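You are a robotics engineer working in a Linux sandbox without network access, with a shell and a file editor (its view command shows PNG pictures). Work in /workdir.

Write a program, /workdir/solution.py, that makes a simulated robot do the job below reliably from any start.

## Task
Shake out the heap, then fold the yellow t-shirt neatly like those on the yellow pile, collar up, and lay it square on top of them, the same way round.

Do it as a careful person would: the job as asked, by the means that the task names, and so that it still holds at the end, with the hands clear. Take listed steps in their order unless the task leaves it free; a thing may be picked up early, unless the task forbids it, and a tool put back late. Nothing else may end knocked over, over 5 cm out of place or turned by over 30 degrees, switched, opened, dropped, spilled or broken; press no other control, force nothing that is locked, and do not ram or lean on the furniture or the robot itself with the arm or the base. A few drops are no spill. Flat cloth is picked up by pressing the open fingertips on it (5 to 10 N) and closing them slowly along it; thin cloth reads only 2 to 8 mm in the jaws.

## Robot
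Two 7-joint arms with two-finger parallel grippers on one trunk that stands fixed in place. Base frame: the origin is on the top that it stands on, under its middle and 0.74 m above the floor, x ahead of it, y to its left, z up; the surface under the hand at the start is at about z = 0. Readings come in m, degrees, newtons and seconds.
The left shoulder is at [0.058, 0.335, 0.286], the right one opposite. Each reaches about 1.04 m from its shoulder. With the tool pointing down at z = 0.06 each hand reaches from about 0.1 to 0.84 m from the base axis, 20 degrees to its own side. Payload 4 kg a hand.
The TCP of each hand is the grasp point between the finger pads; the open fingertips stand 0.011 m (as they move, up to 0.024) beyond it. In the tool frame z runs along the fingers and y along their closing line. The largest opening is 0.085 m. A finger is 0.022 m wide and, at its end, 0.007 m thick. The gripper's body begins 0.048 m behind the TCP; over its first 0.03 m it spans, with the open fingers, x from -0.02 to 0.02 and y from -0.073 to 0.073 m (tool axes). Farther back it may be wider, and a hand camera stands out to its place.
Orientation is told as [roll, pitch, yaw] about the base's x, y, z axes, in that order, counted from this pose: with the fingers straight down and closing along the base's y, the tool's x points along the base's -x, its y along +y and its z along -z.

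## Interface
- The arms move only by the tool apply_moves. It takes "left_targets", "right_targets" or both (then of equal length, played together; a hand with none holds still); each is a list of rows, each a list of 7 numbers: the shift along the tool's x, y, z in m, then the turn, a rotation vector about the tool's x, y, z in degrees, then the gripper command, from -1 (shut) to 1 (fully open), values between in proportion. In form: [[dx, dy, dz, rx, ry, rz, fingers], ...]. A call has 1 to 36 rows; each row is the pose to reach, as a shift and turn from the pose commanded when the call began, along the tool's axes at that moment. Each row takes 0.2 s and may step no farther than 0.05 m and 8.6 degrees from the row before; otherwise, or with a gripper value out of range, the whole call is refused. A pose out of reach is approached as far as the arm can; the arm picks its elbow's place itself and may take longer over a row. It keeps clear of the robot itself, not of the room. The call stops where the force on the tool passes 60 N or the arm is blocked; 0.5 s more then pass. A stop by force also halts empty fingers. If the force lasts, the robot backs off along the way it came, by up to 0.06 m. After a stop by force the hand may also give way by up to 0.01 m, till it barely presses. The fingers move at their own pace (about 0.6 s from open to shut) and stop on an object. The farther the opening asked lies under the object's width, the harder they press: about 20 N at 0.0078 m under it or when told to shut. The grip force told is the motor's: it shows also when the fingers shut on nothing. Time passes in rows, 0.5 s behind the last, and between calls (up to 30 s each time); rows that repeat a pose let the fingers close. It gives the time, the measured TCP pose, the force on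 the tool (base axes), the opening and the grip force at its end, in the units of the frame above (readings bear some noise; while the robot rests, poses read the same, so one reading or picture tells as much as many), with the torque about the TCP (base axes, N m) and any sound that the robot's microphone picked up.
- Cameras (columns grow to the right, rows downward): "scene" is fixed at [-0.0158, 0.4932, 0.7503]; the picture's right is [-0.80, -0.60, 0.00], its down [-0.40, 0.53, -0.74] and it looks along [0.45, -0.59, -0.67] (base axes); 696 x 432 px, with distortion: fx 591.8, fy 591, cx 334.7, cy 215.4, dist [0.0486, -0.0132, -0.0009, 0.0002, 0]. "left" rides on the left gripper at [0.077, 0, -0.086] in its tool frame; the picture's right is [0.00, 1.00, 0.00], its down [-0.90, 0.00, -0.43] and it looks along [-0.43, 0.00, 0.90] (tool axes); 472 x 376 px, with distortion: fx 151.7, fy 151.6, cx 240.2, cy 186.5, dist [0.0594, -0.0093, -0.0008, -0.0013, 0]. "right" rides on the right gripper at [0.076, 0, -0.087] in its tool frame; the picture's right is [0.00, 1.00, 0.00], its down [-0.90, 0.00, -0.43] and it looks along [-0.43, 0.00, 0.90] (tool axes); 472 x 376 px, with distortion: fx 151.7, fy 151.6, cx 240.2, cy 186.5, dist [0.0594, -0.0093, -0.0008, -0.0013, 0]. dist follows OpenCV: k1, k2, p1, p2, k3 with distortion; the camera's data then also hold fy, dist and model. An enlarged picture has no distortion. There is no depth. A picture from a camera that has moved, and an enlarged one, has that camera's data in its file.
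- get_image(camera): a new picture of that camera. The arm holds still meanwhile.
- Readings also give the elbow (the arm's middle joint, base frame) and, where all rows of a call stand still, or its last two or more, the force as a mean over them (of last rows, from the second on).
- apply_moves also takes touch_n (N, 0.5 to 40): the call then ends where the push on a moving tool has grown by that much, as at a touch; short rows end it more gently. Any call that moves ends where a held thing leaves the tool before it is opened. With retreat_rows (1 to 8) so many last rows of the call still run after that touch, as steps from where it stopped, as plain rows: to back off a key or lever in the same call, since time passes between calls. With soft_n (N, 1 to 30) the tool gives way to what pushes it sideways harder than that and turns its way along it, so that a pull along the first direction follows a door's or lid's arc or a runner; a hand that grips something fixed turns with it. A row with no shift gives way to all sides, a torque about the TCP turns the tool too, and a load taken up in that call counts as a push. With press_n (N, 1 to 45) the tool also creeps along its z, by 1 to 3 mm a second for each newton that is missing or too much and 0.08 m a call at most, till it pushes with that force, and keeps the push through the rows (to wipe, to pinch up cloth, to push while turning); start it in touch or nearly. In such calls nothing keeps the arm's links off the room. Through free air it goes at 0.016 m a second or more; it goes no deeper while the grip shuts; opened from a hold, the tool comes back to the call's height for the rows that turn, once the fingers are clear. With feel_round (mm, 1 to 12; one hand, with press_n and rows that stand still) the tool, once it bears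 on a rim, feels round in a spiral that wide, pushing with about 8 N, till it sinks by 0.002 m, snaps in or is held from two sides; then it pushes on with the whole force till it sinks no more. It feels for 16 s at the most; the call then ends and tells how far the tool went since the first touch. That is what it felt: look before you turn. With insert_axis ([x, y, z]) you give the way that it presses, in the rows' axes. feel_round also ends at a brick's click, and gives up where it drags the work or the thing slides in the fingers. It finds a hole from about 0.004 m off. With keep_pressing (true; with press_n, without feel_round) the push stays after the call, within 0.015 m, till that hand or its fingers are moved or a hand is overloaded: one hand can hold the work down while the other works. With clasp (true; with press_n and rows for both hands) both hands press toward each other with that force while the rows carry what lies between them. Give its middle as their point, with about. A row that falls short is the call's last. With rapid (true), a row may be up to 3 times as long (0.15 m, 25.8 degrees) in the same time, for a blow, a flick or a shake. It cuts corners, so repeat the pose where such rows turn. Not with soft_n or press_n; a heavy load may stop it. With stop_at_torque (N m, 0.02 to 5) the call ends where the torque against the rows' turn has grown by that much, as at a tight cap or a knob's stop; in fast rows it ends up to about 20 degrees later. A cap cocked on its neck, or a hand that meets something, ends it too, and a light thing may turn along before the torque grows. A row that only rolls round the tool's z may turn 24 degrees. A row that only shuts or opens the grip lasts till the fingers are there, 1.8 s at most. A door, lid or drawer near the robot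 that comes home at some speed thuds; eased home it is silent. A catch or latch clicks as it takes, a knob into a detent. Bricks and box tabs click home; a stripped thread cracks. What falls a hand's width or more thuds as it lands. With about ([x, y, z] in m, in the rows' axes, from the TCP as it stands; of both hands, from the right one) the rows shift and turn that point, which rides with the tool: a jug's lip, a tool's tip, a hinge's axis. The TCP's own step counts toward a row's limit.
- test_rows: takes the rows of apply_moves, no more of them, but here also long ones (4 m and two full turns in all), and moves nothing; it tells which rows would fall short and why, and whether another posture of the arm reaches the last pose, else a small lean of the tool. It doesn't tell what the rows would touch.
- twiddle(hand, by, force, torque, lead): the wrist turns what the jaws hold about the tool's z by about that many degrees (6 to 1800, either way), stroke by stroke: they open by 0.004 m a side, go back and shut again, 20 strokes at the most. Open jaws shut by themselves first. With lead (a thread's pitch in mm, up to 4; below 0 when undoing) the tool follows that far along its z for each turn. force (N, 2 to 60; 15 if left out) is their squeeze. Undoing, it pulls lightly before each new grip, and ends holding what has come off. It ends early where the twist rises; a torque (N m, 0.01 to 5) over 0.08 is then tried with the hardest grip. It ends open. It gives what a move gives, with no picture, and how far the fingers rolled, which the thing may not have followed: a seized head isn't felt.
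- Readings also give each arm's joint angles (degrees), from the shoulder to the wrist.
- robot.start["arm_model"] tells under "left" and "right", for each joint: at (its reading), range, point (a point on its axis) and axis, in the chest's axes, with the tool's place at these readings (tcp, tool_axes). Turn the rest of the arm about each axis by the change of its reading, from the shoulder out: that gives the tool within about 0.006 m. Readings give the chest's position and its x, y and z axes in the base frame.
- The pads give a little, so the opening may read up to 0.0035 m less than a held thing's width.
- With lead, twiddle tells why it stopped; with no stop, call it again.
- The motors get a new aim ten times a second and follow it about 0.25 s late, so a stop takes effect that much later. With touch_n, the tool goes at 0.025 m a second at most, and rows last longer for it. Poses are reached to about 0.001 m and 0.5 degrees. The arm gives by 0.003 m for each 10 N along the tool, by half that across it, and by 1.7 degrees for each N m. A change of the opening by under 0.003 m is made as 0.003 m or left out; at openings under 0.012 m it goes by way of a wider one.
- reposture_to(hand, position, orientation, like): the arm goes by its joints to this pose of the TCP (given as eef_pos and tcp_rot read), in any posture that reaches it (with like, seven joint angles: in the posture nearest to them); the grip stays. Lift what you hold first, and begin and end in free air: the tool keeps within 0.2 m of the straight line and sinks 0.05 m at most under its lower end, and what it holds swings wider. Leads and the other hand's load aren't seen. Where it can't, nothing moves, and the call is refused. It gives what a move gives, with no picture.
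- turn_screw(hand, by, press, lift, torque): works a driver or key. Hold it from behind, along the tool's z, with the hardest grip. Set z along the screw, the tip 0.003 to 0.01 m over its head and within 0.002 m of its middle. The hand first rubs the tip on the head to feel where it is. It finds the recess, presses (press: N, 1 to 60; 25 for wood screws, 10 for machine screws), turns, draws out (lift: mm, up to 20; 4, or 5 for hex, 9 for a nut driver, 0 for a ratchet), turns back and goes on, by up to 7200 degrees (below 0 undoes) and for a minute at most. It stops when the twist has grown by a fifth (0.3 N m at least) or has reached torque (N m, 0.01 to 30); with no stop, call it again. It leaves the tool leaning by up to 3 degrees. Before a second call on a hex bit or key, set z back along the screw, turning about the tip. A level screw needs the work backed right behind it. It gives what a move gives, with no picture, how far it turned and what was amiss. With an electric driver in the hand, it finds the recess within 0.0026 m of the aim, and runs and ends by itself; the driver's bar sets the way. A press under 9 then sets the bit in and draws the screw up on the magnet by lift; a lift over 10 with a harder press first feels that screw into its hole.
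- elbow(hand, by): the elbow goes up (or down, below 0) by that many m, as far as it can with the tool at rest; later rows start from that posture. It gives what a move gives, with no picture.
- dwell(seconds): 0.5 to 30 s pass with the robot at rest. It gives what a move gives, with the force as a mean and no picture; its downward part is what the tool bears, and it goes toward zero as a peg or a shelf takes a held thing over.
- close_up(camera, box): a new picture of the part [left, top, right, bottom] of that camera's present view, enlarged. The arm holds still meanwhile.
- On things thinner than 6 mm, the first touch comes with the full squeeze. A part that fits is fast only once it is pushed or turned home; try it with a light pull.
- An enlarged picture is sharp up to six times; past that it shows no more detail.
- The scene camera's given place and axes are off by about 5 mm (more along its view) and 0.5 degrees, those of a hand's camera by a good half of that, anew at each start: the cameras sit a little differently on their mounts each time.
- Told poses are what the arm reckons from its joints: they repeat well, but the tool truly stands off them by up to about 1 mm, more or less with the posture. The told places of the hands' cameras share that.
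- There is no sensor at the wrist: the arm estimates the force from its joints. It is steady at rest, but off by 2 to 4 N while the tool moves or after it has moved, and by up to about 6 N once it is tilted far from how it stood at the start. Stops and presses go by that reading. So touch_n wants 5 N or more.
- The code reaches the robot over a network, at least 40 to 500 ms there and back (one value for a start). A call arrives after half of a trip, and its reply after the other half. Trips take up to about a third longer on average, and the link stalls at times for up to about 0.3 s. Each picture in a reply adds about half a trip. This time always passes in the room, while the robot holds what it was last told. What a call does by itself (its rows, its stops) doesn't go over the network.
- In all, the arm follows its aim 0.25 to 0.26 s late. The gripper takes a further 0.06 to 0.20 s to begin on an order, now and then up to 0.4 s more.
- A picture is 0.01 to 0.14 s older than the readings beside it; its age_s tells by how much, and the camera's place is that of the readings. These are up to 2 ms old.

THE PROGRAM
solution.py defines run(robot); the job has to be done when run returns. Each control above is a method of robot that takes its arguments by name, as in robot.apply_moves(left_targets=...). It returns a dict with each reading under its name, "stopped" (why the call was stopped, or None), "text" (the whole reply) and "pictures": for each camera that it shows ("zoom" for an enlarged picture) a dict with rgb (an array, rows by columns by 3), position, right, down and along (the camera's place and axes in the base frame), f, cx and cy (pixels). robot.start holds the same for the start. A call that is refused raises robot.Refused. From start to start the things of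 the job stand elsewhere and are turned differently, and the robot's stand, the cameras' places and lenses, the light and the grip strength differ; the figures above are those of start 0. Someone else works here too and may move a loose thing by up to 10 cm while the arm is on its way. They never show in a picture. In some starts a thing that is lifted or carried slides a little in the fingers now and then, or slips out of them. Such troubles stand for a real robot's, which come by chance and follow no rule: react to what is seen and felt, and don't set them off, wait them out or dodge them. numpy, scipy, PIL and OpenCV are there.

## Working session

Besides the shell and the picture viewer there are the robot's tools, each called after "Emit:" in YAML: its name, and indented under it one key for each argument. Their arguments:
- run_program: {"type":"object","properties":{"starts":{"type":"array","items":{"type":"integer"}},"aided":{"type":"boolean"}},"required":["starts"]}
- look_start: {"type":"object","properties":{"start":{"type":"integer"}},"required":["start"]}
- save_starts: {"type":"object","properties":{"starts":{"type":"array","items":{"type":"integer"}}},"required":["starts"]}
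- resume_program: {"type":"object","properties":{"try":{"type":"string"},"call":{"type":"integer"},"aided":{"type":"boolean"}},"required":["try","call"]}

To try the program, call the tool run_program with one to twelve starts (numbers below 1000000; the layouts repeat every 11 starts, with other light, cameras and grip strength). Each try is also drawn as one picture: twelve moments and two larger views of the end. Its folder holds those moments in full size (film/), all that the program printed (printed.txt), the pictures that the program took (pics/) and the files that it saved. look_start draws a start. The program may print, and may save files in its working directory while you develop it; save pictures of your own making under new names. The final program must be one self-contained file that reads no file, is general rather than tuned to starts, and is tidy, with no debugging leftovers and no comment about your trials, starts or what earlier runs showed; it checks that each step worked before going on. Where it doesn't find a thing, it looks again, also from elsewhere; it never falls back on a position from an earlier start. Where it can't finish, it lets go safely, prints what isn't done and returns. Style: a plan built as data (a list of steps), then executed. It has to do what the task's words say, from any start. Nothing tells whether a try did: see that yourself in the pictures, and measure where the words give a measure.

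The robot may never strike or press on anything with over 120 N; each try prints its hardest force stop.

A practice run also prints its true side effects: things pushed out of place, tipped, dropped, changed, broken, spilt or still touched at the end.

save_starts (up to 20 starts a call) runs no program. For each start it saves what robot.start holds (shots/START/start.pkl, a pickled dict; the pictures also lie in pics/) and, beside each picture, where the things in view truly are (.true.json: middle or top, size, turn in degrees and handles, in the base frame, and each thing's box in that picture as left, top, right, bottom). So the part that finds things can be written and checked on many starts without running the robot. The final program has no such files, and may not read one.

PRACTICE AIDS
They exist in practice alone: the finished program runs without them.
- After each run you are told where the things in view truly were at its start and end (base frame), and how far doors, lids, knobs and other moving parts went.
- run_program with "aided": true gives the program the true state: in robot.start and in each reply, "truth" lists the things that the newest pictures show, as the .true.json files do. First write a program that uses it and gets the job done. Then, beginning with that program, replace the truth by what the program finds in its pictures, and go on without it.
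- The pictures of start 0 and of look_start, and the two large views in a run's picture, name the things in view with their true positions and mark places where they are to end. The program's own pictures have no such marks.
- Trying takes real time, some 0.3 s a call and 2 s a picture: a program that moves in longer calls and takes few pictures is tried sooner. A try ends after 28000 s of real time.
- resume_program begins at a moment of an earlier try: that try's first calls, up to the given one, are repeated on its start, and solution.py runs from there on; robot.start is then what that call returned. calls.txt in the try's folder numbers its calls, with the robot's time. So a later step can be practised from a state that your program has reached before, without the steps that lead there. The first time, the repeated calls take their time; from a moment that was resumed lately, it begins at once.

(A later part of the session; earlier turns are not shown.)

View /workdir/tmp/m.png

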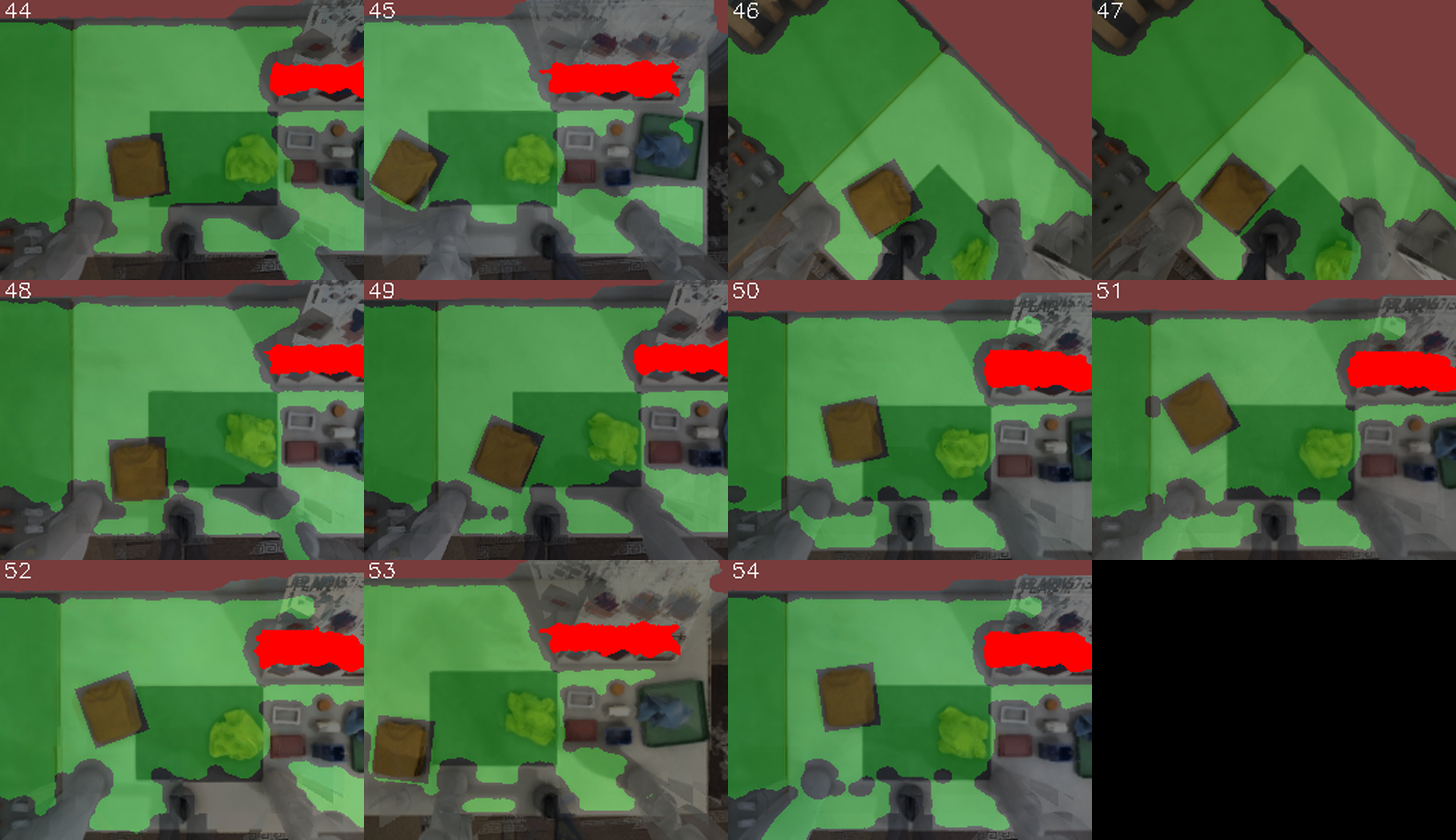

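```bash
cd /workdir && ls && ls src && wc -l src/*.py
```

```text
__pycache__
build.sh
core.py
dev.py
dev2.py
dev_main.py
fake.py
geo.py
hooks.py
kin.py
old_survey.py
pics
rig0.py
runs
shots
show.py
solution.py
src
start0
strip.py
t_arm.py
t_ik.py
t_lay.py
t_map.py
tmp
tools.py
a_base.py
b_arms.py
c_see.py
d_room.py
e_cloth.py
f_haul.py
g_layout.py
h_handle.py
i_job.py
   68 src/a_base.py
  329 src/b_arms.py
   93 src/c_see.py
  105 src/d_room.py
  166 src/e_cloth.py
  172 src/f_haul.py
   96 src/g_layout.py
  113 src/h_handle.py
  219 src/i_job.py
 1361 total
```

```bash
cd /workdir && cat src/a_base.py src/b_arms.py
```

```text
"""Shake out a heaped t-shirt, fold it and lay it on the pile, collar up.

Lengths are in metres and angles in degrees, in the base frame. A hand's pose is
(x, y, z, yaw, lean x, lean y): where its closed fingertips are, how it is turned about the
vertical, and how far its fingers point away from straight down, toward x and y.
"""
import contextlib
import itertools
from collections import namedtuple
from functools import partial

import cv2
import numpy as np
from scipy import ndimage
from scipy.interpolate import interp1d
from scipy.linalg import block_diag
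from scipy.spatial.transform import Rotation
from scipy.stats import theilslopes

HANDS = ("left", "right")


class Trouble(Exception):
    """A step did not work."""


# ---------------------------------------------------------------- plane geometry

def vec(*values):
    return np.array(values, float)


def length(v):
    return np.linalg.norm(v, axis=-1)


def unit(v):
    return v / np.maximum(length(v), 1e-9)[..., None]


def dot(a, b):
    return (a * b).sum(-1)


def across(v):
    """The vector turned a quarter turn to the left."""
    return np.stack([-v[..., 1], v[..., 0]], -1)


def bearing(v):
    return np.degrees(np.arctan2(v[..., 1], v[..., 0]))


def toward(angle):
    return np.stack([np.cos(np.radians(angle)), np.sin(np.radians(angle))], -1)


def wrapped(angle, about=0.0):
    return about + (angle - about + 180) % 360 - 180


def raised(xy, z):
    return np.concatenate([xy, np.broadcast_to(z, xy.shape[:-1])[..., None]], -1)


def excess(value):
    return np.maximum(value, 0.0)


# ---------------------------------------------------------------- the arms

SHOULDERS = vec((0.058, 0.335, 0.286), (0.058, -0.335, 0.286))
UPPER_ARM, FOREARM = 0.421, 0.314
FINGERTIP = 0.024                    # closed fingertips beyond the TCP
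WRIST = 0.31 + FINGERTIP             # wrist centre behind the fingertips
WIDE_OPEN = 0.085
# Balls that enclose a hand: x, y, z in tool axes from the fingertips, and radius.
HAND_BALLS = vec((0, 0.022, -0.014, 0.013), (0, -0.022, -0.014, 0.013),
                 (0, 0.034, -0.05, 0.018), (0, -0.034, -0.05, 0.018),
                 (0, 0.044, -0.09, 0.024), (0, -0.044, -0.09, 0.024),
                 (0.072, 0, -0.125, 0.03), (0.055, 0, -0.21, 0.04), (0, 0, -0.135, 0.044),
                 (0, 0, -0.195, 0.047), (0, 0, -0.265, 0.047), (0, 0, -WRIST, 0.052))
FOREARM_BALLS, UPPER_ARM_BALLS = (0.25, 0.5, 0.75, 1), (0.2, 0.4, 0.6, 0.8)
RADII = np.r_[HAND_BALLS[:, 3], 0.045, 0.045, 0.045, 0.055, 0.05, 0.05, 0.05, 0.05]
LOWER_ARM = slice(0, 16)
UP = vec(0, 0, 1)
# The robot's fixed parts as capsules (end, end, radius): two columns and the post.
TRUNK = [(vec(0.06, 0.33, 0), vec(0.06, 0.33, 0.29), 0.052),
         (vec(0.06, -0.33, 0), vec(0.06, -0.33, 0.29), 0.052),
         (vec(0, 0, 0), vec(0, 0, 0.03), 0.052),
         (vec(0.02, 0, 0.06), vec(-0.1, 0, 0.06), 0.04),
         (vec(0.01, 0, 0.07), vec(-0.19, 0, 0.92), 0.028)]

# How far a pose may stray from its aim at unit cost: place, yaw, lean across the closing
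# line and lean along it.
LOOSE = (0.15, 120, 40, 40)
VIEWING = (0.03, 120, 8, 8)
CARRYING = (0.001, 30, 30, 30)
LAYING = (0.001, 15, 15, 15)
PINCHING = (0.001, 8, 14, 1.5)
PLUCKING = (0.001, 70, 20, 1.5)
FIXED = (1e-4, 0.05, 0.05, 0.05)

Aim = namedtuple("Aim", "pose slack")


def aim(xy, z, yaw, slack, lean=(0, 0)):
    return Aim(vec(*xy, z, yaw, *lean), slack)


def tool_axes(pose):
    """The tool's x, y and z axes as the rows of a matrix."""
    lean = np.radians(pose[..., 4:6])
    tilt = length(lean)[..., None]
    sine, versine = np.sinc(tilt / np.pi), np.sinc(tilt / (2 * np.pi)) ** 2 / 2
    level = toward(pose[..., 3])
    axes = []
    for axis in (-level, across(level)):
        share = dot(lean, axis)[..., None]
        axes.append(np.concatenate([axis - versine * share * lean, sine * share], -1))
    return np.stack(axes + [np.concatenate([lean * sine, -np.cos(tilt)], -1)], -2)


def natural_yaw(hand, xy):
    """The yaw at which the last joint is in the middle of its range."""
    return bearing(xy - SHOULDERS[hand, :2]) + 180


def crossing(left, right):
    """How far the line between the hands is turned from that which keeps each arm on its side."""
    middle = (left + right) / 2
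    natural = unit(middle - SHOULDERS[1, :2]) - unit(middle - SHOULDERS[0, :2])
    return wrapped(bearing(left - right) - bearing(natural))


def posture(poses, elbows):
    """Both arms, with the elbows toward given ways: enclosing balls, reach, wrist bend and twist."""
    axes = tool_axes(poses)
    hand = poses[..., None, :3] + HAND_BALLS[:, :3] @ axes
    wrist = hand[..., -1, :]
    reach, out = length(wrist - SHOULDERS), unit(wrist - SHOULDERS)
    span = np.clip(reach, 0.15, UPPER_ARM + FOREARM - 0.005)[..., None]
    along = (span ** 2 + UPPER_ARM ** 2 - FOREARM ** 2) / (2 * span)
    aside = unit(elbows - out * dot(out, elbows)[..., None])
    elbow = SHOULDERS + out * along + aside * np.sqrt(excess(UPPER_ARM ** 2 - along ** 2))
    links = [wrist + (elbow - wrist) * part for part in FOREARM_BALLS]
    links += [elbow + (SHOULDERS - elbow) * part for part in UPPER_ARM_BALLS]
    forearm = unit(wrist - elbow)
    bend = np.degrees(np.arccos(np.clip(dot(forearm, axes[..., 2, :]), -1, 1)))
    hinge = np.cross(forearm, axes[..., 2, :])
    twist = np.degrees(np.arctan2(dot(hinge, axes[..., 0, :]), -dot(hinge, axes[..., 1, :])))
    twist = wrapped(twist, poses[..., 3] - bearing(out) - 180)
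    return np.concatenate([hand, np.stack(links, -2)], -2), reach, bend, twist


def trunk_distance(points):
    gaps = []
    for start, end, radius in TRUNK:
        part = np.clip(dot(points - start, end - start) / dot(end - start, end - start), 0, 1)
        gaps.append(length(points - start - part[..., None] * (end - start)) - radius)
    return np.min(gaps, 0)


def strain(poses, room, elbows=UP, caution=0):
    """How far pairs of poses go beyond the arms' limits and clearances; about 1 is harmless."""
    balls, reach, bend, twist = posture(poses, elbows)
    left, right = balls[..., 0, :, :], balls[..., 1, :, :]
    squares = (dot(left, left)[..., None] + dot(right, right)[..., None, :]
               - 2 * left @ right.swapaxes(-1, -2))
    apart = np.sqrt(excess(squares)) - RADII[:, None] - RADII
    lower, radii = balls[..., LOWER_ARM, :], RADII[LOWER_ARM]
    gap = 0.018 + 0.01 * caution
    terms = [excess(reach - 0.695 + 0.01 * caution) / 0.005, excess(0.285 - reach) / 0.006,
             excess(bend - 106 + 4 * caution) / 2.5, excess(22 - bend) / 4,
             excess(abs(twist) - 135 + 15 * caution) / 8, twist / 250,
             excess(abs(crossing(poses[..., 0, :2], poses[..., 1, :2])) - 105) / 6,
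             excess(gap - apart.min(-1)) / 0.005, excess(gap - apart.min(-2)) / 0.005,
             excess(gap - trunk_distance(lower) + radii) / 0.005,
             excess(0.008 - lower[..., 2:, 2] + radii[2:]) / 0.004]
    if room:
        terms.append(room.crowding(lower, radii))
    return np.concatenate([term.reshape(poses.shape[:-2] + (-1,)) for term in terms], -1)


def fit_path(aims, straining, stiffness=1.0, guess=None):
    """Poses as near to the aims (a list of pairs) as the strain allows, and what they cost."""
    wanted = np.array([[one.pose for one in pair] for pair in aims])
    slack = np.array([[one.slack for one in pair] for pair in aims], float)
    scale = np.tile(vec(0.04, 0.04, 0.04, 18, 14, 14), 2)
    count = len(aims)

    def misfit(shift):
        poses = wanted + (shift * scale).reshape(shift.shape[:-1] + (2, 6))
        level, level_aim = toward(poses[..., 3]), toward(wanted[..., 3])
        off = [(poses[..., k] - wanted[..., k]) / slack[..., k // 3] for k in range(4)]
        off.append((dot(poses[..., 4:], level) - dot(wanted[..., 4:], level_aim)) / slack[..., 2])
        off.append((dot(poses[..., 4:], across(level)) - dot(wanted[..., 4:], across(level_aim)))
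                   / slack[..., 3])
        return np.concatenate(off + [straining(poses)], -1)

    steps = np.kron(np.diff(np.eye(count), axis=0), np.eye(12)) * stiffness
    smooth = steps.T @ steps

    def cost(shift):
        return (misfit(shift) ** 2).sum() + shift.ravel() @ smooth @ shift.ravel()

    shift = np.zeros((count, 12)) if guess is None else (guess - wanted).reshape(count, 12) / scale
    best, damping = cost(shift), 0.3
    for _ in range(40):
        now = misfit(shift)
        slope = (misfit(shift + 1e-3 * np.eye(12)[:, None]) - now).transpose(1, 0, 2) / 1e-3
        matrix = smooth + block_diag(*(slope @ slope.transpose(0, 2, 1)))
        gradient = (slope @ now[..., None]).ravel() + smooth @ shift.ravel()
        while damping < 1e4:
            change = np.linalg.solve(matrix + damping * np.eye(len(matrix)), -gradient)
            trial = shift + change.reshape(count, 12)
            gain = best - cost(trial)
            if gain > 0:
                shift, best, damping = trial, best - gain, damping / 3
                break
            damping = damping * 5 + 0.05
        if gain < 0.003 * best + 0.01:
            break
    return wanted + (shift * scale).reshape(count, 2, 6), best


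class Joints:
    """Foresees where the elbows go: the arms follow the hands with the least joint motion."""

    def __init__(self, start):
        self.at, self.points, self.axes, self.tcp, self.tool = (
            np.array([start["arm_model"][name][key] for name in HANDS])
            for key in ("at", "point", "axis", "tcp", "tool_axes"))
        self.chest = vec(*start["chest position"])

    def forward(self, angles):
        """The joints' points and axes, the TCP and the tool's axes, of both arms."""
        turns = (self.axes * (angles - self.at)[..., None]).reshape(-1, 3)
        turns = Rotation.from_rotvec(-turns, degrees=True).as_matrix().reshape(2, 7, 3, 3)
        turn, shift, points, axes = np.eye(3), self.chest, [], []
        for k in range(7):
            points.append(self.points[:, k, None] @ turn + shift)
            axes.append(self.axes[:, k, None] @ turn)
            turn = turns[:, k] @ turn
            shift = points[-1] - self.points[:, k, None] @ turn
        return np.hstack(points), np.hstack(axes), self.tcp[:, None] @ turn + shift, self.tool @ turn

    def along(self, angles, path):
        """The ways from shoulder to elbow and the joint angles at each pose of a path."""
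        elbows, track = [], []
        for before, pose in zip(np.concatenate([path[:1], path]), path):
            for part in (0.25, 0.5, 0.75, 1):
                points, axes, tcp, tool = self.forward(angles)
                goal = before + (pose - before) * part
                wanted = tool_axes(goal)
                error = np.c_[goal[:, :3] - FINGERTIP * wanted[:, 2] - tcp[:, 0],
                              np.cross(tool, wanted).sum(1) / 2]
                slopes = np.concatenate([np.cross(axes, tcp - points), axes], -1)
                push = np.linalg.solve(slopes.swapaxes(1, 2) @ slopes + 2e-4 * np.eye(6), error[..., None])
                angles = angles + np.degrees(slopes @ push)[..., 0]
                angles[:, 3] = np.maximum(angles[:, 3], 20)
            elbows.append(self.forward(angles)[0][:, 3] - SHOULDERS)
            track.append(angles)
        return np.array(elbows), np.array(track)


class Arms:
    """Moves the two hands along paths that keep clear of the robot and the room."""

    def __init__(self, robot):
        self.robot = robot
        self.reading = robot.start
        self.joints = Joints(robot.start)
        self.room = None
        self.opening = vec(*(self.width(hand) for hand in (0, 1)))

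    def width(self, hand):
        return self.reading[HANDS[hand] + "_gripper_width"]

    def force(self, hand):
        return vec(*self.reading[HANDS[hand] + "_wrist_force"])

    def angles(self):
        return np.array([self.reading[name + "_joint angles"] for name in HANDS], float)

    def poses(self):
        poses = np.zeros((2, 6))
        for hand, name in enumerate(HANDS):
            turn = Rotation.from_euler("xyz", self.reading[name + "_tcp_rot"], degrees=True)
            axes = (turn.as_matrix() * vec(-1, 1, -1)).T
            pose = poses[hand]
            pose[:3] = vec(*self.reading[name + "_eef_pos"]) + FINGERTIP * axes[2]
            pose[4:] = unit(axes[2, :2]) * np.degrees(np.arccos(np.clip(-axes[2, 2], -1, 1)))
            yaw = bearing(tool_axes(pose)[:2] @ axes[0] * vec(1, -1))
            twist = self.angles()[hand, 6] * (2 * hand - 1)
            pose[3] = wrapped(yaw, natural_yaw(hand, (pose[:3] - WRIST * axes[2])[:2]) + twist)
        return poses

    def play(self, poses, openings=None, hands=(0, 1), **options):
        """Runs through pairs of poses, one row each. Tells whether they were in reach."""
        poses = np.array(poses)
        openings = np.broadcast_to(self.opening if openings is None else openings, (len(poses), 2))
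        while len(poses):
            now = self.poses()
            turned = abs(poses[:, :, 3:] - now[:, 3:]).sum(-1).max(-1)
            count = max(1, min(36, np.argmax(np.append(turned, 999) > 170)))
            rows = {}
            for hand in hands:
                start, axes = tool_axes(now[hand]), tool_axes(poses[:count, hand])
                shift = poses[:count, hand, :3] - now[hand, :3] - FINGERTIP * (axes[:, 2] - start[2])
                turn = Rotation.from_matrix(start @ axes.transpose(0, 2, 1)).as_rotvec(degrees=True)
                fingers = np.clip(2 * openings[:count, hand] / WIDE_OPEN - 1, -1, 1)
                rows[HANDS[hand] + "_targets"] = np.c_[shift @ start.T, turn, fingers].tolist()
            self.reading = self.robot.apply_moves(**rows, **options)
            self.opening = openings[count - 1].copy()
            if self.reading["stopped"]:
                raise Trouble(str(self.reading["stopped"]))
            if "out of reach" in self.reading["text"]:
                return False
            poses, openings = poses[count:], openings[count:]
        return True

    def follow(self, path, speed=1.0, opening=None, rest=0):
        """Goes through the poses of a path in even rows. Tells whether the hands arrived."""
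        steps = np.diff(path, axis=0)
        rows = np.maximum(length(steps[..., :3]) / (0.044 * speed), length(steps[..., 3:]) / 7.2)
        clock = np.r_[0, np.cumsum(rows.max(-1) + 1e-6)]
        ticks = np.linspace(0, clock[-1], int(np.ceil(clock[-1])) + 1)[1:]
        self.play(interp1d(clock, path, axis=0)(np.r_[ticks, [clock[-1]] * rest]), opening)
        off = self.poses() - path[-1]
        return length(off[:, :3]).max() < 0.01 and length(off[:, 4:]).max() < 6

    def plan(self, route, caution):
        """A path along a route of {hand: aim}; a hand without an aim only keeps out of the way.

        Also gives the stage that each pose leads to, and the worst strain on the way.
        """
        last = [Aim(pose, FIXED) for pose in self.poses()]
        aims, stages = [last], [0]
        for number, stage in enumerate(route):
            goal = [stage.get(hand, Aim(last[hand].pose, LOOSE)) for hand in (0, 1)]
            steps = np.array([b.pose - a.pose for a, b in zip(last, goal)])
            count = int(max(length(steps[:, :3]).max() / 0.07, length(steps[:, 3:]).max() / 25)) + 1
            for k in range(1, count):
                aims.append([Aim(a.pose + step * k / count, np.maximum(a.slack, b.slack))
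                             for a, b, step in zip(last, goal, steps)])
            aims.append(goal)
            stages += [number] * count
            last = goal
        path, elbows = None, UP
        for _ in range(3):
            path, _ = fit_path(aims, partial(strain, room=self.room, elbows=elbows, caution=caution),
                               guess=path)
            elbows, angles = self.joints.along(self.angles(), path)
        strains = np.maximum(strain(path, self.room, elbows).max(-1), (abs(angles).max((1, 2)) - 160) / 5)
        return path, stages, strains.max() if strains.max() > strains[0] + 0.5 else 0

    def go(self, route, **options):
        """Follows a route; where an arm gets to a limit, raises the elbows and plans anew."""
        for caution in range(3):
            path, stages, worst = self.plan(route, caution)
            if worst > 1.5 and self.raise_elbows():
                path, stages, worst = self.plan(route, caution)
            if worst > 5:
                raise Trouble("there is no clear way for the arms")
            if self.follow(path, **options):
                return
            reached = length(path[..., :3] - self.poses()[:, :3]).sum(-1).argmin()
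            route = route[stages[min(reached + 1, len(path) - 1)]:]
            self.raise_elbows()
        raise Trouble("a hand fell short")

    def raise_elbows(self):
        """Tells whether an elbow was low enough to be raised."""
        highest = posture(self.poses(), UP)[0][:, LOWER_ARM.stop - 1, 2]
        gains = highest - [self.reading[name + "_elbow"][2] for name in HANDS]
        for hand in np.flatnonzero(gains > 0.012):
            self.reading = self.robot.elbow(hand=HANDS[hand], by=gains[hand] - 0.002)
        return gains.max() > 0.012

    def untwist(self):
        """Brings arms whose joints have wound up back to their plain posture, high in free air."""
        for hand, name in enumerate(HANDS):
            angles, pose = self.angles()[hand], self.poses()[hand]
            if abs(angles[[2, 4]]).max() > 55 or angles[5] < 0:
                wrist = pose[:3] - WRIST * tool_axes(pose)[2]
                heading = natural_yaw(hand, wrist[:2]) - 180
                sense, twist = 2 * hand - 1, wrapped(pose[3] - heading - 180)
                like = vec(heading * sense, 0, 0, angles[3], 0, 90, twist * sense)
                with contextlib.suppress(self.robot.Refused):
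                    self.reading = self.robot.reposture_to(
                        hand=name, position=self.reading[name + "_eef_pos"],
                        orientation=self.reading[name + "_tcp_rot"], like=like.tolist())

    def picture(self, hand):
        return self.robot.get_image(camera=HANDS[hand])["pictures"][HANDS[hand]]
```

```bash
cd /workdir && cat src/c_see.py src/d_room.py src/e_cloth.py
```

```text
# ---------------------------------------------------------------- pictures

def disc(radius):
    return cv2.getStructuringElement(cv2.MORPH_ELLIPSE, (2 * radius + 1,) * 2)


def morph(mask, operation, radius):
    return cv2.morphologyEx(mask.astype(np.uint8), operation, disc(radius)).astype(bool)


def blur(image, sigma):
    return cv2.GaussianBlur(image.astype(np.float32), (0, 0), sigma)


def pieces(mask, least):
    """The connected parts of a mask that have so many cells, the largest first."""
    labels, _ = ndimage.label(mask)
    sizes = np.bincount(labels.ravel())[1:]
    return [labels == k + 1 for k in np.argsort(-sizes) if sizes[k] >= least]


def project(picture, points):
    """Columns and rows of points in a hand's picture, and which of them it shows."""
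    offset = points - picture["position"]
    depth = offset @ picture["along"]
    x, y = (np.clip(offset @ picture[axis] / np.maximum(depth, 1e-3), -2, 2)
            for axis in ("right", "down"))
    past_fingers = (y < 0.12) | (abs(x) > 0.42 + 1.6 * y) | (abs(x) < 0.3) & (y < 0.55)
    shown = (depth > 0.01) & past_fingers
    if "dist" in picture:
        k1, k2, p1, p2, _ = picture["dist"]
        r2 = np.minimum(x * x + y * y, 4.5)
        gain = 1 + k1 * r2 + k2 * r2 * r2
        x, y = (x * gain + 2 * p1 * x * y + p2 * (r2 + 2 * x * x),
                y * gain + 2 * p2 * x * y + p1 * (r2 + 2 * y * y))
    column = picture["f"] * x + picture["cx"]
    row = picture.get("fy", picture["f"]) * y + picture["cy"]
    height, width = picture["rgb"].shape[:2]
    shown &= (column > 1) & (column < width - 2) & (row > 1) & (row < height - 2)
    return column.astype(np.float32), row.astype(np.float32), shown


def brightness(picture):
    return np.log(picture["rgb"].astype(np.float32) + 25).mean(-1)


def is_yellow(rgb):
    hue, saturation, value = cv2.split(cv2.cvtColor(rgb, cv2.COLOR_RGB2HSV))
    return (hue >= 15) & (hue <= 32) & (saturation > 120) & (value > 35)


class Place(namedtuple("Place", "centre angle")):
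    """A frame on the table. For a shirt, its first axis points from the hem to the collar."""

    def at(self, ahead, left=0.0):
        axis = toward(self.angle)
        return (self.centre + axis * np.asarray(ahead)[..., None]
                + across(axis) * np.asarray(left)[..., None])

    def local(self, xy):
        axis = toward(self.angle)
        return np.stack([dot(xy - self.centre, axis), dot(xy - self.centre, across(axis))], -1)


class Grid:
    """Square cells on the table, about the centre of a place."""

    def __init__(self, place, half, cell):
        self.place, self.half, self.cell = place, half, cell
        self.ticks = np.arange(-half, half + cell / 2, cell)
        self.xy = place.at(*np.meshgrid(self.ticks, self.ticks, indexing="ij"))

    def index(self, xy):
        return (self.place.local(xy) + self.half) / self.cell

    def sample(self, field, xy):
        index = np.moveaxis(self.index(xy), -1, 0)
        return ndimage.map_coordinates(field, index, output=float, order=1, mode="nearest")

    def view(self, picture, z=0.0, image=None):
        """A picture as it falls on the cells at a height, and which cells it shows."""
        column, row, shown = project(picture, raised(self.xy, z))
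        image = picture["rgb"] if image is None else image
        return cv2.remap(image, column, row, cv2.INTER_LINEAR), shown

    def clearance(self, mask):
        """The distance of each cell from the mask, below zero inside it."""
        if not mask.any():
            return np.full(mask.shape, 2 * self.half)
        return self.cell * (ndimage.distance_transform_edt(~mask)
                            - ndimage.distance_transform_edt(mask))


# ---------------------------------------------------------------- the room

MAP = Grid(Place(vec(0.2, 0), 0.0), 0.8, 0.005)
CLUTTER_TOP = 0.045


def yellow_things(pictures):
    """Masks of the yellow things on the map, as most pictures see them."""
    views = [MAP.view(picture, 0.025) for picture in pictures]
    votes = sum(is_yellow(rgb) & shown for rgb, shown in views)
    count = sum(shown.astype(int) for _, shown in views)
    return pieces(morph(votes > 0.4 * np.maximum(count, 1), cv2.MORPH_OPEN, 2), 300)


def plain_surfaces(pictures):
    """Masks of the bare table and of walls, from pairs of pictures taken at once.

    Both are free of edges, but only on the table does the faint shading of a pair agree.
    """
    edges, shades, seen = [], [], []
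    for picture in pictures:
        light = blur(np.log(picture["rgb"] + 25.0), 1.1)
        edge = np.sqrt((cv2.Sobel(light, -1, 1, 0) ** 2 + cv2.Sobel(light, -1, 0, 1) ** 2).mean(-1))
        layers, shown = MAP.view(picture, 0.0, np.dstack([edge / 8, light.mean(-1)]))
        edges.append(layers[..., 0])
        shades.append(layers[..., 1])
        seen.append(shown & (length(MAP.xy - picture["position"][:2]) < 0.75))
    usual_edge = np.ma.median(np.ma.array(edges, mask=~np.array(seen)), axis=0).filled(1)
    plain = morph(usual_edge < 0.014, cv2.MORPH_OPEN, 3)
    inner = morph(plain, cv2.MORPH_ERODE, 3)
    shading = []
    for edge, shade, shown in zip(edges, shades, seen):
        weight = inner & shown & (edge < 0.03)
        fine, coarse = (blur(shade * weight, s) / (blur(weight, s) + 1e-6) for s in (1.5, 5))
        shading.append(np.clip(fine - coarse, -0.01, 0.01) * weight)
    first, second = np.array(shading[0::2]), np.array(shading[1::2])
    shared = (first != 0) & (second != 0)
    table, walls = np.zeros_like(plain), np.zeros_like(plain)
    for piece in pieces(plain, 100):
        a, b = first[shared & piece], second[shared & piece]
        if a @ b > 0.45 * np.sqrt((a @ a) * (b @ b)):
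            table |= piece
        elif piece.sum() > 3000 and len(a) > 1000:
            walls |= piece
    return table, walls


def surface_points(pictures):
    """Points in space on which several pictures, taken near one another, agree."""
    main = pictures[0]
    details = [blur(light, 1.2) - blur(light, 3.2) for light in map(brightness, pictures)]
    energy = blur(details[0] ** 2, 3)
    height, width = energy.shape
    pixels = np.stack(np.meshgrid(np.arange(width), np.arange(height)), -1).astype(np.float32)
    lens = vec((main["f"], 0, main["cx"]), (0, main["fy"], main["cy"]), (0, 0, 1))
    flat = cv2.undistortPoints(pixels.reshape(-1, 1, 2), lens, vec(*main["dist"]))
    rays = main["along"] + flat.reshape(height, width, 2) @ vec(main["right"], main["down"])
    usable = project(main, main["position"] + rays)[2] & (energy > 0.02 ** 2) & (rays[..., 2] < -0.2)
    rays /= np.maximum(-rays[..., 2:], 0.2)
    best, found = np.zeros((height, width)), np.zeros((height, width, 3))
    for z in np.arange(-0.03, 0.33, 0.012):
        points, match = main["position"] + rays * (main["position"][2] - z), usable
        for picture, detail in zip(pictures[1:], details[1:]):
            column, row, shown = project(picture, points)
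            other = cv2.remap(detail, column, row, cv2.INTER_LINEAR)
            likeness = blur(details[0] * other, 3) / np.sqrt(energy * blur(other ** 2, 3) + 1e-9)
            match = np.minimum(match, likeness * shown)
        better = match > best
        best[better], found[better] = match[better], points[better]
    return found[best > 0.85]


class Room:
    """Where the table is bare, and where low things, tall things and walls stand."""

    def __init__(self, pictures, points, yellow):
        table, walls = plain_surfaces(pictures)
        cloth = morph(yellow, cv2.MORPH_DILATE, 7)
        tops = np.zeros(table.shape)
        cells = np.clip(MAP.index(points[:, :2]).round().astype(int), 0, len(tops) - 1)
        np.maximum.at(tops, tuple(cells.T), points[:, 2])
        tops[cloth | (trunk_distance(raised(MAP.xy, 0.1)) < 0.04)] = 0
        tall = np.zeros_like(table)
        for piece in pieces(morph(tops > 0.08, cv2.MORPH_CLOSE, 2), 80):
            tall |= piece
        self.top = tops[tall].max(initial=0) + 0.02
        self.from_tall = MAP.clearance(tall)
        self.from_walls = MAP.clearance(walls) - 0.02
        self.table = (morph(table | cloth, cv2.MORPH_CLOSE, 5) & (self.from_tall > 0.04)
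                      & (self.from_walls > 0) & (trunk_distance(raised(MAP.xy, 0.03)) > 0.01))
        self.from_clutter = MAP.clearance(~self.table)

    def set_pile(self, pile):
        covered = (abs(pile.local(MAP.xy)) < PILE_SIZE / 2 + 0.012).all(-1)
        self.from_clutter = MAP.clearance(~self.table | covered)

    def crowding(self, centres, radii):
        """How much too near balls are to each kind of thing; about 1 is harmless."""
        xy, z = centres[..., :2], centres[..., 2]
        gaps = (np.maximum(MAP.sample(self.from_clutter, xy) + 0.012, z - CLUTTER_TOP),
                np.maximum(MAP.sample(self.from_tall, xy), z - self.top) - 0.035,
                MAP.sample(self.from_walls, xy) - 0.03)
        return np.concatenate([excess(radii - gap) / 0.007 for gap in gaps], -1)


# ---------------------------------------------------------------- the shirts

PILE_SIZE = vec(0.2, 0.18)           # a folded shirt: collar to fold, side to side
PILE_TOP = 0.04
NECKLINE = 0.025                     # least contrast of a front neckline
HALF_LENGTH, HALF_WIDTH = 0.195, 0.146
ARMHOLE = vec(0.095, 0.135)          # middle of the armhole seam, from the middle of the shirt


class Outline:
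    """The largest yellow thing that a picture shows about a point, seen from above."""

    def __init__(self, picture, centre, z, half=0.42, pile=None):
        self.picture = picture
        self.grid = grid = Grid(Place(centre, 0.0), half, 0.002)
        rgb, shown = grid.view(picture, z)
        yellow = is_yellow(rgb) & shown
        if pile:
            eye = picture["position"]
            for level in (0.0, PILE_TOP):
                xy = eye[:2] + (grid.xy - eye[:2]) * (eye[2] - level) / (eye[2] - z)
                yellow &= (abs(pile.local(xy)) > PILE_SIZE / 2 + 0.008).any(-1)
        found = pieces(morph(yellow, cv2.MORPH_OPEN, 2), 1500)
        if not found:
            raise Trouble("no yellow cloth is in view")
        self.mask = ndimage.binary_fill_holes(found[0])
        self.points = grid.xy[self.mask]
        self.centre = self.points.mean(0)
        self.area = len(self.points) * grid.cell ** 2
        rim = morph(self.mask, cv2.MORPH_DILATE, 2)
        self.whole = shown[rim].all() and not (rim[[0, -1]].any() or rim[:, [0, -1]].any())
        self.edge = grid.xy[self.mask & ~ndimage.binary_erosion(self.mask)]

    def covers(self, xy):
        return self.grid.sample(self.mask.view(np.uint8), xy)

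    def inside(self, tip):
        """The spot at which to pinch a tip."""
        return self.points[length(self.points - tip) < 0.03].mean(0)

    def corners(self):
        """The sharp tips of the outline."""
        kernel = disc(15).astype(np.float32)
        share = cv2.filter2D(self.mask.astype(np.float32), -1, kernel / kernel.sum())
        share = self.grid.sample(share, self.edge)
        found = []
        for k in np.argsort(share):
            if share[k] < 0.42 and all(length(self.edge[k] - tip) > 0.04 for tip in found):
                found.append(self.edge[k])
        return found

    def rectangle(self):
        """The place and size of the smallest rectangle around it."""
        centre, size, angle = cv2.minAreaRect(self.edge.astype(np.float32))
        return Place(vec(*centre), angle), vec(*size) + self.grid.cell


def neckline_contrast(picture, collar, z):
    """How dark a line runs where a front neckline would, below a place at the collar's tips."""
    sweep, size = np.meshgrid(np.linspace(-65, 65, 41), np.linspace(0.04, 0.095, 45))
    light, best = blur(brightness(picture), 0.8), 0.0
    for ahead, left, wide in itertools.product((-0.01, 0, 0.01), np.linspace(-0.012, 0.012, 7),
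                                               (0.72, 0.8, 0.9)):
        curve = toward(sweep) * size[..., None]
        xy = collar.at(ahead - curve[..., 0], left + wide * curve[..., 1])
        column, row, _ = project(picture, raised(xy, z))
        rings = cv2.remap(light, column, row, cv2.INTER_LINEAR)
        rings = ndimage.gaussian_filter1d(rings, 4, axis=0) - rings
        best = max(best, np.median(rings, 1)[5:-5].max())
    return best


def as_pile(outline):
    """The place of a neat pile with its collar ahead, or None if the outline is no such thing."""
    place, size = outline.rectangle()
    if not outline.whole or abs(size - PILE_SIZE.mean()).max() > 0.04 or outline.area < 0.84 * size.prod():
        return None
    ways = [Place(place.centre, wrapped(place.angle + 90 * k)) for k in range(4)]
    contrast = [neckline_contrast(outline.picture, Place(way.at(size[k % 2] / 2), way.angle), PILE_TOP)
                for k, way in enumerate(ways)]
    return ways[np.argmax(contrast)] if max(contrast) > NECKLINE else None


def patch(place, ahead, left):
    """Points that fill a rectangle, given by its ranges in a place's frame."""
    return place.at(*np.meshgrid(np.linspace(*ahead, 15), np.linspace(*left, 15)))


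def find_hem(outline):
    """The place of a shirt whose hem end lies open in the outline, or None."""
    best, found = 0.16, None
    for a, b in itertools.permutations(outline.corners(), 2):
        half = length(a - b) / 2
        if not 0.12 < half < 0.16:
            continue
        hem = Place((a + b) / 2, bearing(a - b) - 90)
        wrong = (2 * (1 - outline.covers(patch(hem, (0.015, 0.15), (0.012 - half, half - 0.012))).mean())
                 + outline.covers(patch(hem, (-0.045, -0.018), (-half, half))).mean()
                 + sum(outline.covers(patch(hem, (0, 0.12), (side * 0.165, side * 0.19))).mean()
                       for side in (1, -1)) / 2
                 + abs(half - HALF_WIDTH) * 3)
        if wrong < best:
            best, found = wrong, Place(hem.at(HALF_LENGTH), hem.angle)
    return found and centred(outline, found)


def extent(outline, place, axis, stations):
    """Where the cloth begins and ends along an axis of a place, at stations on the other axis."""
    points = place.local(outline.points)
    rows = [points[abs(points[:, 1 - axis] - station) < 0.004, axis] for station in stations]
    return np.array([(row.min(), row.max()) if len(row) else (0, 0) for row in rows])


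def centred(outline, place):
    """A shirt's place, set true by the sides of its lower half and by its hem."""
    stations = np.linspace(-0.17, -0.06, 9)
    slope, offset = theilslopes(extent(outline, place, 1, stations).mean(1), stations)[:2]
    place = Place(place.at(0, offset), place.angle + np.degrees(np.arctan(slope)))
    hem = np.median(extent(outline, place, 0, np.linspace(-0.07, 0.07, 7))[:, 0])
    return Place(place.at(hem + HALF_LENGTH), place.angle)


def lies_flat(outline, place):
    """Whether the whole shirt lies open at a place, with both sleeves out."""
    points = place.local(outline.points)
    body = outline.covers(patch(place, (-0.18, 0.135), (-0.125, 0.125))).mean()
    sleeves = min((points[:, 1] * side > HALF_WIDTH + 0.008).sum() for side in (1, -1))
    return (body > 0.97 and abs(points[:, 0].max() - HALF_LENGTH) < 0.028
            and sleeves * outline.grid.cell ** 2 > 0.0012)


def collar_of(outline, place):
    points = place.local(outline.points)
    return Place(place.at(points[abs(points[:, 1]) < 0.07, 0].max()), place.angle)


def cuff_of(outline, place, side):
    """The middle of a sleeve's end, and the way that the sleeve points."""
    points = place.local(outline.points)
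    sleeve = outline.points[(points[:, 1] * side > HALF_WIDTH + 0.004) & (points[:, 0] > -0.02)]
    way = unit(sleeve.mean(0) - place.at(ARMHOLE[0], side * (ARMHOLE[1] - 0.04)))
    reach = sleeve @ way
    end = sleeve[reach > reach.max() - 0.025]
    middle = end.mean(0)
    return middle + way * ((end - middle)[abs((end - middle) @ across(way)) < 0.012] @ way).max(initial=0), way



def next_tips(outline, left_at):
    """Two tips by which to lift a shirt that was last laid down by one or two of its tips."""
    def farthest(score):
        return outline.edge[np.argmax(score)]

    if len(left_at) == 1:
        far = farthest(length(outline.edge - left_at[0]))
        return far, farthest(length(outline.edge - far))
    line = Place(left_at.mean(0), bearing(left_at[0] - left_at[1]))
    along, depth = line.local(outline.edge).T
    depth = depth * np.sign(line.local(outline.centre)[1])
    corners = [farthest(depth + side * 0.55 * along) for side in (1, -1)]
    depths = abs(line.local(vec(*corners))[:, 1])
    if length(corners[0] - corners[1]) > 0.17 and depths.min() > 0.24:
        return corners
    far = farthest(depth)
    return far, farthest(length(outline.edge - far) - 2 * excess(depth - 0.05))
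```

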